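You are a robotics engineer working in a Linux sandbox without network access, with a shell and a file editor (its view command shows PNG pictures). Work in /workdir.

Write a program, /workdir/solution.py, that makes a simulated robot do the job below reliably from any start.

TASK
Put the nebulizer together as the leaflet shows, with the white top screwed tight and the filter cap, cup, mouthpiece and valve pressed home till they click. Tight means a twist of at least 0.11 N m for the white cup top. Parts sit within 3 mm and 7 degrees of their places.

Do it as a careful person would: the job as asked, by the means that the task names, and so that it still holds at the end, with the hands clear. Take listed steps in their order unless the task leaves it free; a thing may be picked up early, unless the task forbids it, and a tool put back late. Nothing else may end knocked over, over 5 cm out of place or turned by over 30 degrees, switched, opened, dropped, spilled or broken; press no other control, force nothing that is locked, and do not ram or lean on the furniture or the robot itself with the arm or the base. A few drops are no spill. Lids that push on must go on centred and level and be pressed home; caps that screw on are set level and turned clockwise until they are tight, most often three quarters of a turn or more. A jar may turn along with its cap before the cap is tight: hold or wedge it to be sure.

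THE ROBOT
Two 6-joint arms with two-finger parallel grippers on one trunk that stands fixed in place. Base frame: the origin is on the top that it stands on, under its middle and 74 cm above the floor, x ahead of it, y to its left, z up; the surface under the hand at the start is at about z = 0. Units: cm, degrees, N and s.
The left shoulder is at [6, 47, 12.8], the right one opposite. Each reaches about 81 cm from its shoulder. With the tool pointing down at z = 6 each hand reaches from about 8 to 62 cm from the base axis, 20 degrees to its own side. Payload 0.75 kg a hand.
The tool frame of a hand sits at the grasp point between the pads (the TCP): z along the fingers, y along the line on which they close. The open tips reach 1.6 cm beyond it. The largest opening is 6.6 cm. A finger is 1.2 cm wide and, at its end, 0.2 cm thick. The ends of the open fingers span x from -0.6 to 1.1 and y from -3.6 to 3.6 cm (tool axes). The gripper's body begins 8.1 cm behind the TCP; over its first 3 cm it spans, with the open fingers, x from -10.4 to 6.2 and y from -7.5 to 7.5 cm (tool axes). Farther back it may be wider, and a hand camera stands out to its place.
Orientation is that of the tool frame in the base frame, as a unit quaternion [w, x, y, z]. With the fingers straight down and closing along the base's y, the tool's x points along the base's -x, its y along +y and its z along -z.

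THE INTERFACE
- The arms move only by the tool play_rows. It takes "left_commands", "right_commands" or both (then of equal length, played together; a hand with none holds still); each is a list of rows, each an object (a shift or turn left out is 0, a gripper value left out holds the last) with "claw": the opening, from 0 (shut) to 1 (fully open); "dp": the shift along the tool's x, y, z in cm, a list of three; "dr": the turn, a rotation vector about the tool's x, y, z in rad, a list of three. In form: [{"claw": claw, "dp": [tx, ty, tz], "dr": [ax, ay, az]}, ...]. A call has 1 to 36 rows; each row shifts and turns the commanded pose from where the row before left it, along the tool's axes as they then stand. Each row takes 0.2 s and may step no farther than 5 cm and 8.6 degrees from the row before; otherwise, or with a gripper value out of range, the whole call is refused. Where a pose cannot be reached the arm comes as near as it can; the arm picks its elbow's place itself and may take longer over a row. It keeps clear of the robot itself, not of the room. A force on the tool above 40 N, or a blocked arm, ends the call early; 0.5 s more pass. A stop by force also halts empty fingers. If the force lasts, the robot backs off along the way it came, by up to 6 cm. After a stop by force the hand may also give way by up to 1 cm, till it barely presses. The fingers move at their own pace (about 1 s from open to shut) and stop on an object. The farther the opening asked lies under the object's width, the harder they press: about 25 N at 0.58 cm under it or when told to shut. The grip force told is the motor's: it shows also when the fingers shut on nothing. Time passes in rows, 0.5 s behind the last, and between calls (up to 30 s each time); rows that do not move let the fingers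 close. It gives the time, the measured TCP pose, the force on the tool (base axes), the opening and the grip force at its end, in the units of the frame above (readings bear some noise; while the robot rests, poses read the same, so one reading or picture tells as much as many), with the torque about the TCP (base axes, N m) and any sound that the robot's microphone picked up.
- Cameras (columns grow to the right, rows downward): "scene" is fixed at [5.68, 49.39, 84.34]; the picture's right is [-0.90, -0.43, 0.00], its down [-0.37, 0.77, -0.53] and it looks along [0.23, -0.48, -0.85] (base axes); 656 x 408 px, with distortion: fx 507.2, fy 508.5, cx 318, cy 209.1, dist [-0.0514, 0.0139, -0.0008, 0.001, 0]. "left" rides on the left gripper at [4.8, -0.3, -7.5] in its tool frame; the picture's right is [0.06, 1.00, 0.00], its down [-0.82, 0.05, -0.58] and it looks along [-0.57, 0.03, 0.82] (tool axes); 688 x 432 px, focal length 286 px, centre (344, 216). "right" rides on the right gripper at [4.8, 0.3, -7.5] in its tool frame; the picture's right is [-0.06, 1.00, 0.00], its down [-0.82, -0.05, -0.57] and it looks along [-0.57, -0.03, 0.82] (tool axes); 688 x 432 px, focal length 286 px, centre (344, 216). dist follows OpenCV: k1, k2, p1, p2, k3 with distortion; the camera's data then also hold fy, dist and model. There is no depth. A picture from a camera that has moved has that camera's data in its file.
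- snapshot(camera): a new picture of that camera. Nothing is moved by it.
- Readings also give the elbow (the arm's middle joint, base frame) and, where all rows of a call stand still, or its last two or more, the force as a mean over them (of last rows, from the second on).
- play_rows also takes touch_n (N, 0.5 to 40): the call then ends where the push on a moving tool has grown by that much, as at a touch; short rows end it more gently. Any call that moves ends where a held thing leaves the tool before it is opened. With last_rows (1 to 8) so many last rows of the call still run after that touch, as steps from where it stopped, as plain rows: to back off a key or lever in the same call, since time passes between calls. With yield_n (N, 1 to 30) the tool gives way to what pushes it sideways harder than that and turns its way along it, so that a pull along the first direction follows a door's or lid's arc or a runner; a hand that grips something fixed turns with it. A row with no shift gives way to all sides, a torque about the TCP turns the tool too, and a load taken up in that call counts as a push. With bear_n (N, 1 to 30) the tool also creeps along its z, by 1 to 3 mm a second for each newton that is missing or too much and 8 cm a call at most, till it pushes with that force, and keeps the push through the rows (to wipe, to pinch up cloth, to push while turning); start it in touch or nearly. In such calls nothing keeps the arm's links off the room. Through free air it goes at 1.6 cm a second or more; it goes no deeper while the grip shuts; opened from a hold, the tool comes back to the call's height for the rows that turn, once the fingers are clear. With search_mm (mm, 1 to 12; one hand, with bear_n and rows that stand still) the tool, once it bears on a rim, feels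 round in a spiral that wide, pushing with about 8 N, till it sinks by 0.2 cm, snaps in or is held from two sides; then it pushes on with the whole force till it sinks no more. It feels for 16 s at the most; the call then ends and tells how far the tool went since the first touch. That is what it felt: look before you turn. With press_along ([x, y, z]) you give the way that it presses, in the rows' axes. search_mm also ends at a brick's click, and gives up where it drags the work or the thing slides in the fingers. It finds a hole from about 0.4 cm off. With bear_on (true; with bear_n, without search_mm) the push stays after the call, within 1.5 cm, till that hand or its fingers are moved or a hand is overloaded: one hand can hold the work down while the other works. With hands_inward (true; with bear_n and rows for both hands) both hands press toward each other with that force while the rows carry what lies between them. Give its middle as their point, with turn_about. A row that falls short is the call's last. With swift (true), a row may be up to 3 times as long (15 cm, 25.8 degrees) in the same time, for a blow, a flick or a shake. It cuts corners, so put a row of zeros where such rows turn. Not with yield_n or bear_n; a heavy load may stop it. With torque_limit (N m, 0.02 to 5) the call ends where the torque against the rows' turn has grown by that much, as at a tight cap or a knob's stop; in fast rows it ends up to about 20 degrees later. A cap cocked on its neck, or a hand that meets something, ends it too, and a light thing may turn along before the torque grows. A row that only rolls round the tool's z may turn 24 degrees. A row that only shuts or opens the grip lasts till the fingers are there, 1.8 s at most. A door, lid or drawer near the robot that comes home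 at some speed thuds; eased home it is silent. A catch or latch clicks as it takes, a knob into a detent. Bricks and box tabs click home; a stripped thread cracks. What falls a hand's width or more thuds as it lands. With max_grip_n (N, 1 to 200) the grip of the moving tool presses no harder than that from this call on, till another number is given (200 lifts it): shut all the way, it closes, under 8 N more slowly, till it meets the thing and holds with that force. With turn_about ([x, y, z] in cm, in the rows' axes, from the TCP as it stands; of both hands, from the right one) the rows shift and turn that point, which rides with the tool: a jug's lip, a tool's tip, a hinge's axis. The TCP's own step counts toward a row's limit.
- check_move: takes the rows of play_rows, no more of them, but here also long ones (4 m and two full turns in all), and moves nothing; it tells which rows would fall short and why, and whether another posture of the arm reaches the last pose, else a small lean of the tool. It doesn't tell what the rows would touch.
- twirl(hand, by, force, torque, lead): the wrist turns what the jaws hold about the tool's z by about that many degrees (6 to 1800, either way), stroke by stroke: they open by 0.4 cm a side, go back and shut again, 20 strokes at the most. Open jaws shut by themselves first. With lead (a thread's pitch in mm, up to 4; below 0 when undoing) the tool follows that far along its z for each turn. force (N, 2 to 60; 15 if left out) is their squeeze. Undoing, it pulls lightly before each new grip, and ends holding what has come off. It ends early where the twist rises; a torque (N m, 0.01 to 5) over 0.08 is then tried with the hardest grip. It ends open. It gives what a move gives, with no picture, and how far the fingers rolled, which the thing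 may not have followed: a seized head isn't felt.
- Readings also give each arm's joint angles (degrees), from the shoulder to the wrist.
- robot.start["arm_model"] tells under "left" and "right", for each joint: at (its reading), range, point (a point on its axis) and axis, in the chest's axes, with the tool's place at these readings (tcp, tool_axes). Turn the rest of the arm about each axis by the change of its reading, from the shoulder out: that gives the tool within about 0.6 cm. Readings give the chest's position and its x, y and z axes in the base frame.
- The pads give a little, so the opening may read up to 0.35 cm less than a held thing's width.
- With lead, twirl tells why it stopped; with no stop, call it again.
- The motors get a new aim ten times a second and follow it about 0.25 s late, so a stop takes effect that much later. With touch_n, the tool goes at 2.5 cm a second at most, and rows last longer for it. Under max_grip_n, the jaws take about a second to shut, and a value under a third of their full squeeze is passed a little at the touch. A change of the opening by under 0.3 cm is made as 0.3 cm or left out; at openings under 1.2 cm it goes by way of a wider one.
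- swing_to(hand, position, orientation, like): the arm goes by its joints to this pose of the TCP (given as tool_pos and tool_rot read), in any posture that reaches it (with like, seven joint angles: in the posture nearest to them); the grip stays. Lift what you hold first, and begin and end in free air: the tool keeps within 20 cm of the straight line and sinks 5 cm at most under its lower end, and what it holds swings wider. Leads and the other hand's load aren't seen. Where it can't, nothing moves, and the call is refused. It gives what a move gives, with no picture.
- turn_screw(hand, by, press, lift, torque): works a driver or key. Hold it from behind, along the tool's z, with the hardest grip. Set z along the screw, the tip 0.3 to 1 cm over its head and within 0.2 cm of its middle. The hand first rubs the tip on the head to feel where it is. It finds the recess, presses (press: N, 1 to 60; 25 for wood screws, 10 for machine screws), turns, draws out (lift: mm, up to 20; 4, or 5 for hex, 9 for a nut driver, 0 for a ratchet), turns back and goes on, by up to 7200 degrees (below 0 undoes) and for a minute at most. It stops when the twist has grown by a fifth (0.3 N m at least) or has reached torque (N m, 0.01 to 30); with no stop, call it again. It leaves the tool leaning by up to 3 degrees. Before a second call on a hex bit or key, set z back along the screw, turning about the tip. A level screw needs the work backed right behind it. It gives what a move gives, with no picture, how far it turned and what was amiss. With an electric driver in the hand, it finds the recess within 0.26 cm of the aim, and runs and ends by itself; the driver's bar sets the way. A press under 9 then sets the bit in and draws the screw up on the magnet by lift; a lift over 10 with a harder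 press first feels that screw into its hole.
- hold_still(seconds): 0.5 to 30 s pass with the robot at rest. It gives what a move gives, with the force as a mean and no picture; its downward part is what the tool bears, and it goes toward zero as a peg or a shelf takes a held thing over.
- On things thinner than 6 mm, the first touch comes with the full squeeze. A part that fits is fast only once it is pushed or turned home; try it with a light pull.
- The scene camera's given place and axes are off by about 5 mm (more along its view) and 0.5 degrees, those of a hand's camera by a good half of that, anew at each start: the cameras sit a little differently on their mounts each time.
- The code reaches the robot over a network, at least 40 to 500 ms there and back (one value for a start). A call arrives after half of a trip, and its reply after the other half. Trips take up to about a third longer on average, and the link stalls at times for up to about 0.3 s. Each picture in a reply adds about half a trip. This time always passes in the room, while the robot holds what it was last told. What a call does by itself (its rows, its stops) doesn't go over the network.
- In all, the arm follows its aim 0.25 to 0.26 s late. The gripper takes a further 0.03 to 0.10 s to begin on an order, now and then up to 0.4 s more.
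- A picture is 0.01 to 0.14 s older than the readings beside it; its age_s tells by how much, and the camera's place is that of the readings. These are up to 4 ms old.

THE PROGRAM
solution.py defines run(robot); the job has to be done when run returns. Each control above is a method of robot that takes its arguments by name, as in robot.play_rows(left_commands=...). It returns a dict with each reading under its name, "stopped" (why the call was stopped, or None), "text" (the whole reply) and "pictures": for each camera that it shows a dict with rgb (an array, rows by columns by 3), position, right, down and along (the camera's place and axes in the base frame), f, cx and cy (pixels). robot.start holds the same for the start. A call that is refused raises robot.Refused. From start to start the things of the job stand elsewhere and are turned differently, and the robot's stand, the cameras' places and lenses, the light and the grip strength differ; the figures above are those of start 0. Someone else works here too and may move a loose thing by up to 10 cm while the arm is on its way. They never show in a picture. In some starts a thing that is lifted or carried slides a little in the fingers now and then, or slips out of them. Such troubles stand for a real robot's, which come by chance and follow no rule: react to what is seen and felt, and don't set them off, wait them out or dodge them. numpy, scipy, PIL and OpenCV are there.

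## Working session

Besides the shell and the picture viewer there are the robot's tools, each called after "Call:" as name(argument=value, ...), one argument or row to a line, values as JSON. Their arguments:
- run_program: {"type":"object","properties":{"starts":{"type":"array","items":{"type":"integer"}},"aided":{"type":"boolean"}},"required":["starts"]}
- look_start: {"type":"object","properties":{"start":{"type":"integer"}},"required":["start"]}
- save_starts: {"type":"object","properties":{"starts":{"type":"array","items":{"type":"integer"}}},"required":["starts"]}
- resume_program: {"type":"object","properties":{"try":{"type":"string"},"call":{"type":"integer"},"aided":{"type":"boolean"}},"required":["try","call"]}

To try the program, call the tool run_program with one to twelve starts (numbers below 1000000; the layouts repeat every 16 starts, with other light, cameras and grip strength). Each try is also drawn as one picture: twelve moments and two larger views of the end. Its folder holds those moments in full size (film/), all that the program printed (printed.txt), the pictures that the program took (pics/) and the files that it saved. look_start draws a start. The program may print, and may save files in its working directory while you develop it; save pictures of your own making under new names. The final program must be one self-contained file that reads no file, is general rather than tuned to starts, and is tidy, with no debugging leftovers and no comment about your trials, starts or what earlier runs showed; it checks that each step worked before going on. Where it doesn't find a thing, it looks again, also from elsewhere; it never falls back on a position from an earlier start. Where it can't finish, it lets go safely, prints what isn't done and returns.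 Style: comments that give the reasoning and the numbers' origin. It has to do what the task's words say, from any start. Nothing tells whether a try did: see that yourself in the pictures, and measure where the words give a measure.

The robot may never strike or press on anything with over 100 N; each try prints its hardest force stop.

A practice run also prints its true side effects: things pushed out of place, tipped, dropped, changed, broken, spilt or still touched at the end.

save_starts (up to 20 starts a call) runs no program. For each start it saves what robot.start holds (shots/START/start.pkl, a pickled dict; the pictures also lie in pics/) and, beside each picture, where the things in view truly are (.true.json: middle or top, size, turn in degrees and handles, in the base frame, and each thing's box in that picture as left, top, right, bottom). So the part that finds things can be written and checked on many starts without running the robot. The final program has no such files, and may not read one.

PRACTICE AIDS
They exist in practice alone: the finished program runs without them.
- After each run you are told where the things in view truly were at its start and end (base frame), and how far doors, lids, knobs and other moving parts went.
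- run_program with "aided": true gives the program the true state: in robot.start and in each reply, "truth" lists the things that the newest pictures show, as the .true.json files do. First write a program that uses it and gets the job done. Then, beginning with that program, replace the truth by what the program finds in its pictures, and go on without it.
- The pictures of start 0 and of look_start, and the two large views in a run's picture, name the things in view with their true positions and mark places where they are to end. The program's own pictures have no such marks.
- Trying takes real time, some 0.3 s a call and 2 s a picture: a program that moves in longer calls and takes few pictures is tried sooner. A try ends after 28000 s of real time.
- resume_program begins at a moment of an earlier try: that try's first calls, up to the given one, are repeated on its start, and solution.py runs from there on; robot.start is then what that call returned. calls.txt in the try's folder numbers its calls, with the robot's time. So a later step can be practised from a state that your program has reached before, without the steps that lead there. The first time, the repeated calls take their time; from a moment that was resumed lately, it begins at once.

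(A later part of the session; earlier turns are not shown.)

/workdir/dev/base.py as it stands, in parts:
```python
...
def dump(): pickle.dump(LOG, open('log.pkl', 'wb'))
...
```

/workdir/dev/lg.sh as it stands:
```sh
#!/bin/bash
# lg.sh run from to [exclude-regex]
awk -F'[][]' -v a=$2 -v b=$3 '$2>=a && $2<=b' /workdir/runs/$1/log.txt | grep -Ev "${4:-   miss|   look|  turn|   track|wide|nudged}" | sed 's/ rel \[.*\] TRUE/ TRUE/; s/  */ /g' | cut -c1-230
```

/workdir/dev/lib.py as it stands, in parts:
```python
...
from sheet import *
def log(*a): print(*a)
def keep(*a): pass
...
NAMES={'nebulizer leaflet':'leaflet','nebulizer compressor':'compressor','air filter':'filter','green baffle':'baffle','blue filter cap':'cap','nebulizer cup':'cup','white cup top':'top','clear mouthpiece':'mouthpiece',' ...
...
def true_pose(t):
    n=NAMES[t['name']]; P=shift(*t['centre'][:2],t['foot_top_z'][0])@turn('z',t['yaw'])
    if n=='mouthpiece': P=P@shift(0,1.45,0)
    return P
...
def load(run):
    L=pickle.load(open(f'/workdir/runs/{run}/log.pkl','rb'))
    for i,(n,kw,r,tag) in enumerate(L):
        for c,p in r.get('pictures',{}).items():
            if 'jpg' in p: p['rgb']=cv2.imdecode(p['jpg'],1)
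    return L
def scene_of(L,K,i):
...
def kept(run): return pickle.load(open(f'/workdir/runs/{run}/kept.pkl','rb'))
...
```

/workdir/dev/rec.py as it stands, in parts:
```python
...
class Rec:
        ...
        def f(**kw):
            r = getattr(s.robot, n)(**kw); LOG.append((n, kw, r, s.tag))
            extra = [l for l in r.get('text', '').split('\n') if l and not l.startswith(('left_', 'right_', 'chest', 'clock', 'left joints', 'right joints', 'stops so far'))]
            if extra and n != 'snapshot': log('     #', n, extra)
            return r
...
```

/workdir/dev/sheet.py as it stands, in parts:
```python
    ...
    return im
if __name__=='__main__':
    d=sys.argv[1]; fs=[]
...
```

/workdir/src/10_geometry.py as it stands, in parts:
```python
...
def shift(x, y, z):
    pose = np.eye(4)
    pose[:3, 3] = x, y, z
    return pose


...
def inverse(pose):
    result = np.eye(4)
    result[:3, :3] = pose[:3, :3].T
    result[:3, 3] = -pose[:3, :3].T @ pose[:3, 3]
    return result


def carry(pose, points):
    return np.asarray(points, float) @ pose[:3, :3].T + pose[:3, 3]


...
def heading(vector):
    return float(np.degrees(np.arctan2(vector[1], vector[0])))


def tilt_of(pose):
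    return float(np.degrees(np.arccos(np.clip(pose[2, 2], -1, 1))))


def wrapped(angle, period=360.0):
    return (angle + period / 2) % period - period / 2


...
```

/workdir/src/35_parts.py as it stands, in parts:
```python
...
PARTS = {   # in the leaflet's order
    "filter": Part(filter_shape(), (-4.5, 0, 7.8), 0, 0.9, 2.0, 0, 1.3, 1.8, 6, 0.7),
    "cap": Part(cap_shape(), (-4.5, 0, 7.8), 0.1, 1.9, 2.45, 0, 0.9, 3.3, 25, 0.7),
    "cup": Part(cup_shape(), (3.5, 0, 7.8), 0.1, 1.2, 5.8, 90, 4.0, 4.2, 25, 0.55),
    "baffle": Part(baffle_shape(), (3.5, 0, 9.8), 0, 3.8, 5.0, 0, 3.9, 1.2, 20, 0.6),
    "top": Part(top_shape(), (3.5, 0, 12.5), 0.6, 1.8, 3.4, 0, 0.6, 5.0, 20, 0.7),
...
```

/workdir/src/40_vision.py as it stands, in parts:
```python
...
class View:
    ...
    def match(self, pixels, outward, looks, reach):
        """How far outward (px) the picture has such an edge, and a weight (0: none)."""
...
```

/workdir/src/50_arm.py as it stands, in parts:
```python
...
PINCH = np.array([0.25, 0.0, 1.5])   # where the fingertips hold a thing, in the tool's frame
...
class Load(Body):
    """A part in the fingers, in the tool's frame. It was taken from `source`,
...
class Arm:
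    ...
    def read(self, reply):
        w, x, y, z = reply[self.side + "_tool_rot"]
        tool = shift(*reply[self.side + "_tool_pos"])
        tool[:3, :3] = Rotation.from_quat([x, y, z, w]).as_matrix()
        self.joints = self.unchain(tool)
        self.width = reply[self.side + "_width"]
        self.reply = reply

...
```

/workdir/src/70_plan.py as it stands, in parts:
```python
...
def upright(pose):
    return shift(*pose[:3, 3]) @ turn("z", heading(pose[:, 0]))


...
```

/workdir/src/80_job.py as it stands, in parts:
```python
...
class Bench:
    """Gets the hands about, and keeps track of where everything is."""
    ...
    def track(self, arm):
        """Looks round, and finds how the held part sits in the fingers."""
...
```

```bash
cd /workdir/dev && for r in 024_start56 024_start58; do echo == $r; awk '/== fit mouthpiece/{f=1} f' ../runs/$r/log.txt | grep -Ev "   miss|   look|wide|nudged|   in |push " | sed 's/  */ /g' | cut -c1-170; done
```

```text
== 024_start56
[355] == fit mouthpiece 0
[355] off mouthpiece [ -0.68 22.98 -13.56] 0.1 97.6
[360] EST mouthpiece [ 36.99 -21.04 0.39] yaw -80.3 tilt 0.1 TRUE [35.8, -20.3, 2.7] yaw -80.0 tilt 0 z [0.4, 4.9]
[360] plan 2.46 right 20
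[369] EST mouthpiece [ 37. -21.04 0.38] yaw -80.6 tilt 0.1 TRUE [35.8, -20.3, 2.7] yaw -80.0 tilt 0 z [0.4, 4.9]
[370] shut 2.69 21.8
[372] track 0.96 [-0.04 -0. 0.02 0.1 -0.02 -0.13] w 2.69 21.6
[375] track 0.94 [-0.02 -0.01 0.02 0.09 0.15 0.09] w 2.69 21.3
[377] track 0.89 [ 0. -0. -0. 0.06 0.01 -0.02] w 2.69 21.5
[379] track 0.94 [ 0.02 0.01 -0.02 -0.13 0.08 0.05] w 2.69 21.2
[381] track 0.9 [-0.01 -0. 0.01 0.06 -0.06 -0.03] w 2.69 21.3
[383] track 0.84 [ 0. 0. -0. -0. 0.02 -0. ] w 2.69 22.3
[385] track 0.83 [ 0. -0. -0. 0.05 0. -0.01] w 2.69 21.2
[388] lined [-0.02 -0. 0.55 0.43 -0.07 0.04]
[396] track 0.86 [ 0.13 0.02 -0.06 -0.32 2.33 0.08] w 2.69 20.9
[396] rest [ 0.03 0.1 0.25 -2.47 0.85 -0.81]
[409] # play_rows ['heard: snap']
[410] pushed [-0.02 0.05 -0.49 -3.7 0.07 -0.75]
[411] track 0.85 [-0.13 -0. 0.02 -0.06 -2.17 0.02] w 2.69 20.9
[411] twist [-0.02 0.1 -0.46 -1.67 -0.46 -1.05]
[415] EST mouthpiece [35.37 1.54 13.92] yaw 179.1 tilt 1.5 TRUE [35.2, 3.9, 16.1] yaw 180.0 tilt 2 z [13.8, 18.5]
[415] off mouthpiece [-0.04 0.02 -0.04] 1.6 -4.4
[415] == fit valve 0
[415] off valve [ 8.43 23.08 -17.37] 0.1 176.4
[415] EST valve [ 28.32 -21.99 0.38] yaw -0.0 tilt 0.0 TRUE [28.3, -21.2, 1.3] yaw -80.0 tilt 0 z [0.4, 2.3]
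[415] plan 1.85 right 20
[424] EST valve [ 28.16 -22.05 0.39] yaw -0.0 tilt 0.0 TRUE [28.3, -21.2, 1.3] yaw -80.0 tilt 0 z [0.4, 2.3]
[425] shut 2.83 22.4
[427] track 0.95 [-0.01 -0. -0.01 -0.03 -0.31 0.01] w 2.83 22.3
[429] track 0.95 [-0. 0. 0.01 0.02 0.04 -0.01] w 2.83 23.0
[431] track 0.95 [ 0. -0. 0. 0.01 0.2 -0.01] w 2.83 22.0
[433] track 0.93 [-0. 0. 0. -0.05 -0.05 0.02] w 2.83 22.5
[435] track 0.95 [ 0. 0. -0. -0.01 0.04 0. ] w 2.83 23.0
[437] track 0.95 [ 0. -0. -0. -0. -0.05 0. ] w 2.83 22.2
[439] track 0.96 [-0. -0. 0. 0.02 0.01 -0.01] w 2.83 22.5
[442] lined [-0.03 -0.07 -0.03 -0.01 0.06 0.29]
[450] track 0.95 [-0. -0. -0. -0.01 -0.27 0. ] w 2.83 22.4
[450] rest [-0.09 -0.08 0.08 0.29 -0.17 -0.35]
[462] # play_rows ['heard: snap']
[463] pushed [-0.17 -0.23 -0.49 -0.16 0.36 0.05]
[467] EST valve [35.21 1.33 17.62] yaw 54.6 tilt 0.4 TRUE [35.0, 2.2, 18.6] yaw -26.0 tilt 0 z [17.7, 19.6]
[467] press valve left 10
[481] on [ 0.09 0.06 0.27 0.08 -0.07 0.05]
[495] EST valve [35.12 1.28 17.66] yaw 54.8 tilt 0.4 TRUE [35.0, 2.2, 18.6] yaw -26.0 tilt 0 z [17.7, 19.5]
[495] off valve [-0.01 0.01 -0.1 ] 0.4 -129.9
== 024_start58
[439] == fit mouthpiece 0
[439] off mouthpiece [ -0. -30.51 -13.6 ] 0.0 -102.8
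[444] EST mouthpiece [ 32.24 -25.72 0.37] yaw -109.8 tilt 0.2 TRUE [31.0, -25.0, 2.7] yaw -110.0 tilt 0 z [0.4, 4.9]
[444] plan 2.53 right 28
[454] EST mouthpiece [ 32.23 -25.71 0.37] yaw -109.7 tilt 0.1 TRUE [31.0, -25.0, 2.7] yaw -110.0 tilt 0 z [0.4, 4.9]
[455] shut 2.7 22.8
[457] track 0.81 [-0.03 0.03 0.03 0. -0.05 0.61] w 2.7 22.8
[460] track 0.82 [-0.02 0. 0.03 -0.05 -0.13 0.03] w 2.7 22.8
[462] track 0.83 [-0.01 0.01 0.01 -0.02 -0.16 0.33] w 2.7 22.6
[464] track 0.86 [ 0.01 -0. -0.01 -0.13 0.08 -0.34] w 2.7 22.0
[466] track 0.85 [-0. -0. -0. 0.04 -0. 0.03] w 2.7 22.2
[468] track 0.84 [-0. 0. 0. -0.04 -0.02 -0.04] w 2.7 22.4
[470] track 0.85 [-0. -0. 0. 0.01 -0.05 0.02] w 2.7 23.0
[470] lined [-0.02 0.04 0.11 0.17 -0.02 0.02]
[481] track 0.84 [-0.19 -0.01 0.06 -0.52 -3.95 -1.21] w 2.69 22.8
[481] rest [-0.11 -0.18 0.72 3.62 -2.39 1.68]
[496] pushed [-0.18 -0.41 -1.07 1.22 -3.1 2.27]
[500] EST mouthpiece [35.96 4.48 14.22] yaw -1.2 tilt 2.6 TRUE [35.9, 3.2, 16.4] yaw -1.0 tilt 3 z [14.0, 18.8]
[500] off mouthpiece [0.01 0.01 0.25] 2.6 5.5
[500] press mouthpiece left 5
[512] on [-0.1 0.05 -0.01 0.04 0.17 0.18]
[519] # play_rows ['heard: snap']
[523] EST mouthpiece [35.96 4.47 13.9 ] yaw -1.1 tilt 0.6 TRUE [35.9, 3.3, 16.2] yaw -1.0 tilt 0 z [13.9, 18.4]
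[523] off mouthpiece [ 0.02 -0.03 -0.07] 0.7 5.8
[523] == fit valve 0
[523] off valve [ -8.47 -28. -17.38] 0.0 6.9
[523] EST valve [ 24.19 -22.29 0.39] yaw 0.0 tilt 0.0 TRUE [24.3, -22.1, 1.3] yaw -110.0 tilt 0 z [0.4, 2.3]
[523] plan 2.72 right 28
[533] EST valve [ 24.17 -22.36 0.38] yaw 0.1 tilt 0.0 TRUE [24.3, -22.1, 1.3] yaw -110.0 tilt 0 z [0.4, 2.3]
[534] shut 2.86 22.7
[536] track 0.89 [-0.02 0. -0.01 0. -0.51 -0. ] w 2.86 22.9
[538] track 0.89 [ 0. -0. 0. -0.01 -0.24 0. ] w 2.86 22.9
[540] track 0.89 [-0. 0. 0. -0.02 0.02 0.01] w 2.86 22.6
[542] track 0.86 [ 0. -0. -0. -0.01 0.02 0.01] w 2.86 22.9
[544] track 0.88 [-0. 0. 0. 0.01 -0.04 -0.01] w 2.86 23.2
[546] track 0.88 [-0. 0. 0. -0. -0.04 0. ] w 2.86 22.8
[548] track 0.88 [-0. -0. -0. -0.02 0.05 0.01] w 2.86 23.1
[551] lined [ 0.03 0.06 0.13 0.25 0.04 -0.19]
[559] track 0.88 [ 0.01 0. 0. 0.02 0.86 -0.01] w 2.86 22.6
[559] rest [ 0.06 -0.04 0.05 -1. -0.05 -0.16]
[571] # play_rows ['heard: snap']
[572] pushed [ 0. -0.18 -0.56 -1.56 -0.06 0.12]
[576] EST valve [35.99 4.37 17.7 ] yaw 52.7 tilt 0.6 TRUE [36.0, 4.5, 18.6] yaw -58.0 tilt 0 z [17.7, 19.5]
[576] press valve left 5
[588] on [-0.01 -0.04 -0.05 -0.11 0.13 -0.08]
[602] EST valve [35.97 4.33 17.67] yaw 52.5 tilt 0.6 TRUE [36.0, 4.5, 18.6] yaw -58.0 tilt 0 z [17.7, 19.5]
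[602] off valve [ 0.02 0. -0.1 ] 0.6 60.1
```

```bash
cd /workdir/dev && ./lg.sh 024_start57 150 222 "   miss|   look|nudged" | cut -c1-170
```

```text
[150] wide track 1 0.75 0.75 [-0. -0. -0.07 0.04 -1.05 -0.02]
[150] wide track 6 0.75 0.85 [-0.11 0. -0.07 -0.06 -3.04 -0. ]
[150] track 0.75 [ 0.03 0.01 -0.01 -0.04 0.33 0. ] w 3.99 25.4
[152] track 0.86 [ 0.01 0. 0. 0.01 0.23 -0. ] w 3.99 25.2
[154] track 0.84 [ 0.01 -0. 0. 0.01 0.18 -0. ] w 3.99 25.8
[156] wide track 1 0.79 0.79 [-0.01 -0. -0. 0. -0.2 0. ]
[156] track 0.79 [-0.01 -0. -0. 0. -0.2 0. ] w 3.99 25.1
[158] lined [ 0.01 0.03 0.31 -0.1 -0.04 0.09]
[159] in 0.6 [ 0.04 -0.04 0.45 -0.47 -0.51 -0.12] [-0.5, 0.7, 8.2]
[160] in 0.0 [ 0.07 -0.05 1.05 -1.01 -0.72 0.16] [4.9, -4.7, 17.4]
[160] push [0. 0. 0.] 7.2 None 3.99
[161] push [-0. -0. 0.01] 10.8 [0.62, 0.33, 15.46] 3.99
[162] push [-0. 0.01 0.01] 14.3 [0.97, 0.19, 18.59] 3.99
[164] wide track 1 0.77 0.77 [ 0. 0. -0. -0.04 -0.02 0.01]
[164] track 0.77 [ 0. 0. -0. -0.04 -0.02 0.01] w 3.99 25.1
[164] rest [ 0.03 -0.07 1.02 -1.11 -0.73 0.31]
[164] TROUBLE the cup does not go in
[165] == fit cup 3
[167] wide track 1 0.81 0.81 [-0.14 0.01 -0.02 -0.19 -2.97 0.01]
[167] track 0.81 [-0.14 0.01 -0.02 -0.19 -2.97 0.01] w 3.99 25.0
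[169] wide track 1 0.78 0.82 [ 0.12 -0.01 0.08 0.13 3.4 0. ]
[169] track 0.78 [ 0.13 -0.01 0.03 0.22 2.84 -0.01] w 3.99 25.4
[171] wide track 1 0.78 0.78 [ 0.02 0.01 0.02 -0.09 0.51 0.02]
[171] track 0.78 [ 0.01 0.01 -0.01 -0.09 0.1 0.01] w 3.99 25.4
[173] track 0.84 [ 0. -0. -0. 0.02 0.01 -0. ] w 3.99 25.1
[175] track 0.84 [ 0.01 -0. -0. 0.05 0.14 -0.01] w 3.99 25.1
[177] wide track 1 0.78 0.8 [-0.01 -0. 0.02 0.01 0.04 0. ]
[177] track 0.78 [-0.01 -0. -0. 0. -0.17 0. ] w 3.99 25.7
[177] lined [-0.02 0.02 -0.05 -0. 0.03 0.12]
[178] in 0.6 [ 0.04 0.08 0.07 -0.14 -0.12 0.18] [6.8, -8.7, 2.3]
[179] in 0.0 [ 0.04 0.13 0.27 -0.04 -0.18 0.22] [4.3, -3.5, 5.8]
[179] push [0. 0. 0.] 2.1 None 3.99
[180] push [-0.01 -0.03 -0.24] 3.8 [-2.36, 2.73, 2.64] 3.99
[181] push [-0.03 0.02 -0.36] 6.6 [3.63, -4.72, 11.17] 3.99
[182] push [-0.03 0.03 -0.36] 10.0 [7.15, -9.15, 16.53] 3.99
[183] push [-0.03 0.03 -0.35] 13.5 [6.29, -8.3, 18.0] 3.99
[185] track 0.9 [-0. -0.03 0. 0.33 -0.04 -0.05] w 3.99 25.5
[185] rest [-0. 0.13 -0.06 -0.27 0.16 0.06]
[185] push [0. 0. 0.] 0.2 None 3.99
[186] push [ 0.05 0.01 -0.01] 3.5 [7.44, -10.23, 6.26] 3.99
[187] push [ 0.05 0.02 -0.01] 6.9 [6.55, -9.38, 6.98] 3.99
[188] push [ 0.06 0.03 -0.01] 10.2 [6.78, -9.87, 7.99] 3.99
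[189] push [ 0.03 0.04 -0.03] 13.4 [14.46, -19.6, 15.22] 3.99
[190] push [ 0.03 0.04 -0.02] 16.9 [9.92, -13.99, 15.27] 3.99
[191] push [ 0.03 0.05 -0. ] 20.4 [8.9, -12.61, 16.84] 3.99
[192] push [-0. 0.08 0.01] 23.9 [11.74, -16.57, 21.65] 3.99
[193] push [-0.02 0.14 -0. ] 27.2 [15.28, -19.85, 25.83] 3.99
[194] push [-0.04 0.16 0. ] 29.6 [12.72, -17.05, 26.08] 3.99
[195] # play_rows ['stopped in row 3 (left hand): the force on the tool passed its limit at 40 N (the readings are from after the stop); the commanded pose is now the mea
[196] pushed [-0.05 0.25 -0.1 -0.07 -0.31 0.02]
[200] EST cup [38.99 5.96 7.91] yaw 9.8 tilt 0.4 TRUE [38.8, 5.8, 10.8] yaw -79.0 tilt 0 z [7.9, 13.7]
[200] off cup [ 0. -0. 0.11] 0.4 90.0
[200] press cup left 5
[210] on [ 0.18 0.07 0.12 -0.23 -0.58 0.25]
[210] push [0. 0. 0.] 0.7 None 2.74
[211] push [-0.09 0.09 -0.02] 4.3 [11.17, -13.55, 5.24] 2.74
[212] push [-0.1 0.1 -0.02] 6.9 [8.3, -10.18, 5.49] 2.74
[213] push [-0.1 0.09 -0.04] 9.1 [4.04, -4.88, 3.52] 2.74
[214] push [-0.1 0.08 -0.04] 11.6 [7.16, -8.48, 8.59] 2.74
[215] push [-0.08 0.06 -0.03] 14.2 [2.82, -3.41, 6.62] 2.74
[216] push [-0.04 -0. -0.03] 17.0 [0.06, 0.19, 7.77] 2.74
[217] push [-0.07 0.03 -0.04] 20.4 [-4.48, 5.73, 7.0] 2.7
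[218] push [-0.09 0.04 -0.11] 23.2 [-1.79, 3.18, 12.01] 2.66
[219] # play_rows ['heard: snap']
[219] push [-0.09 -0.07 -0.17] 25.6 [-0.48, 0.49, 13.48] 2.66
```

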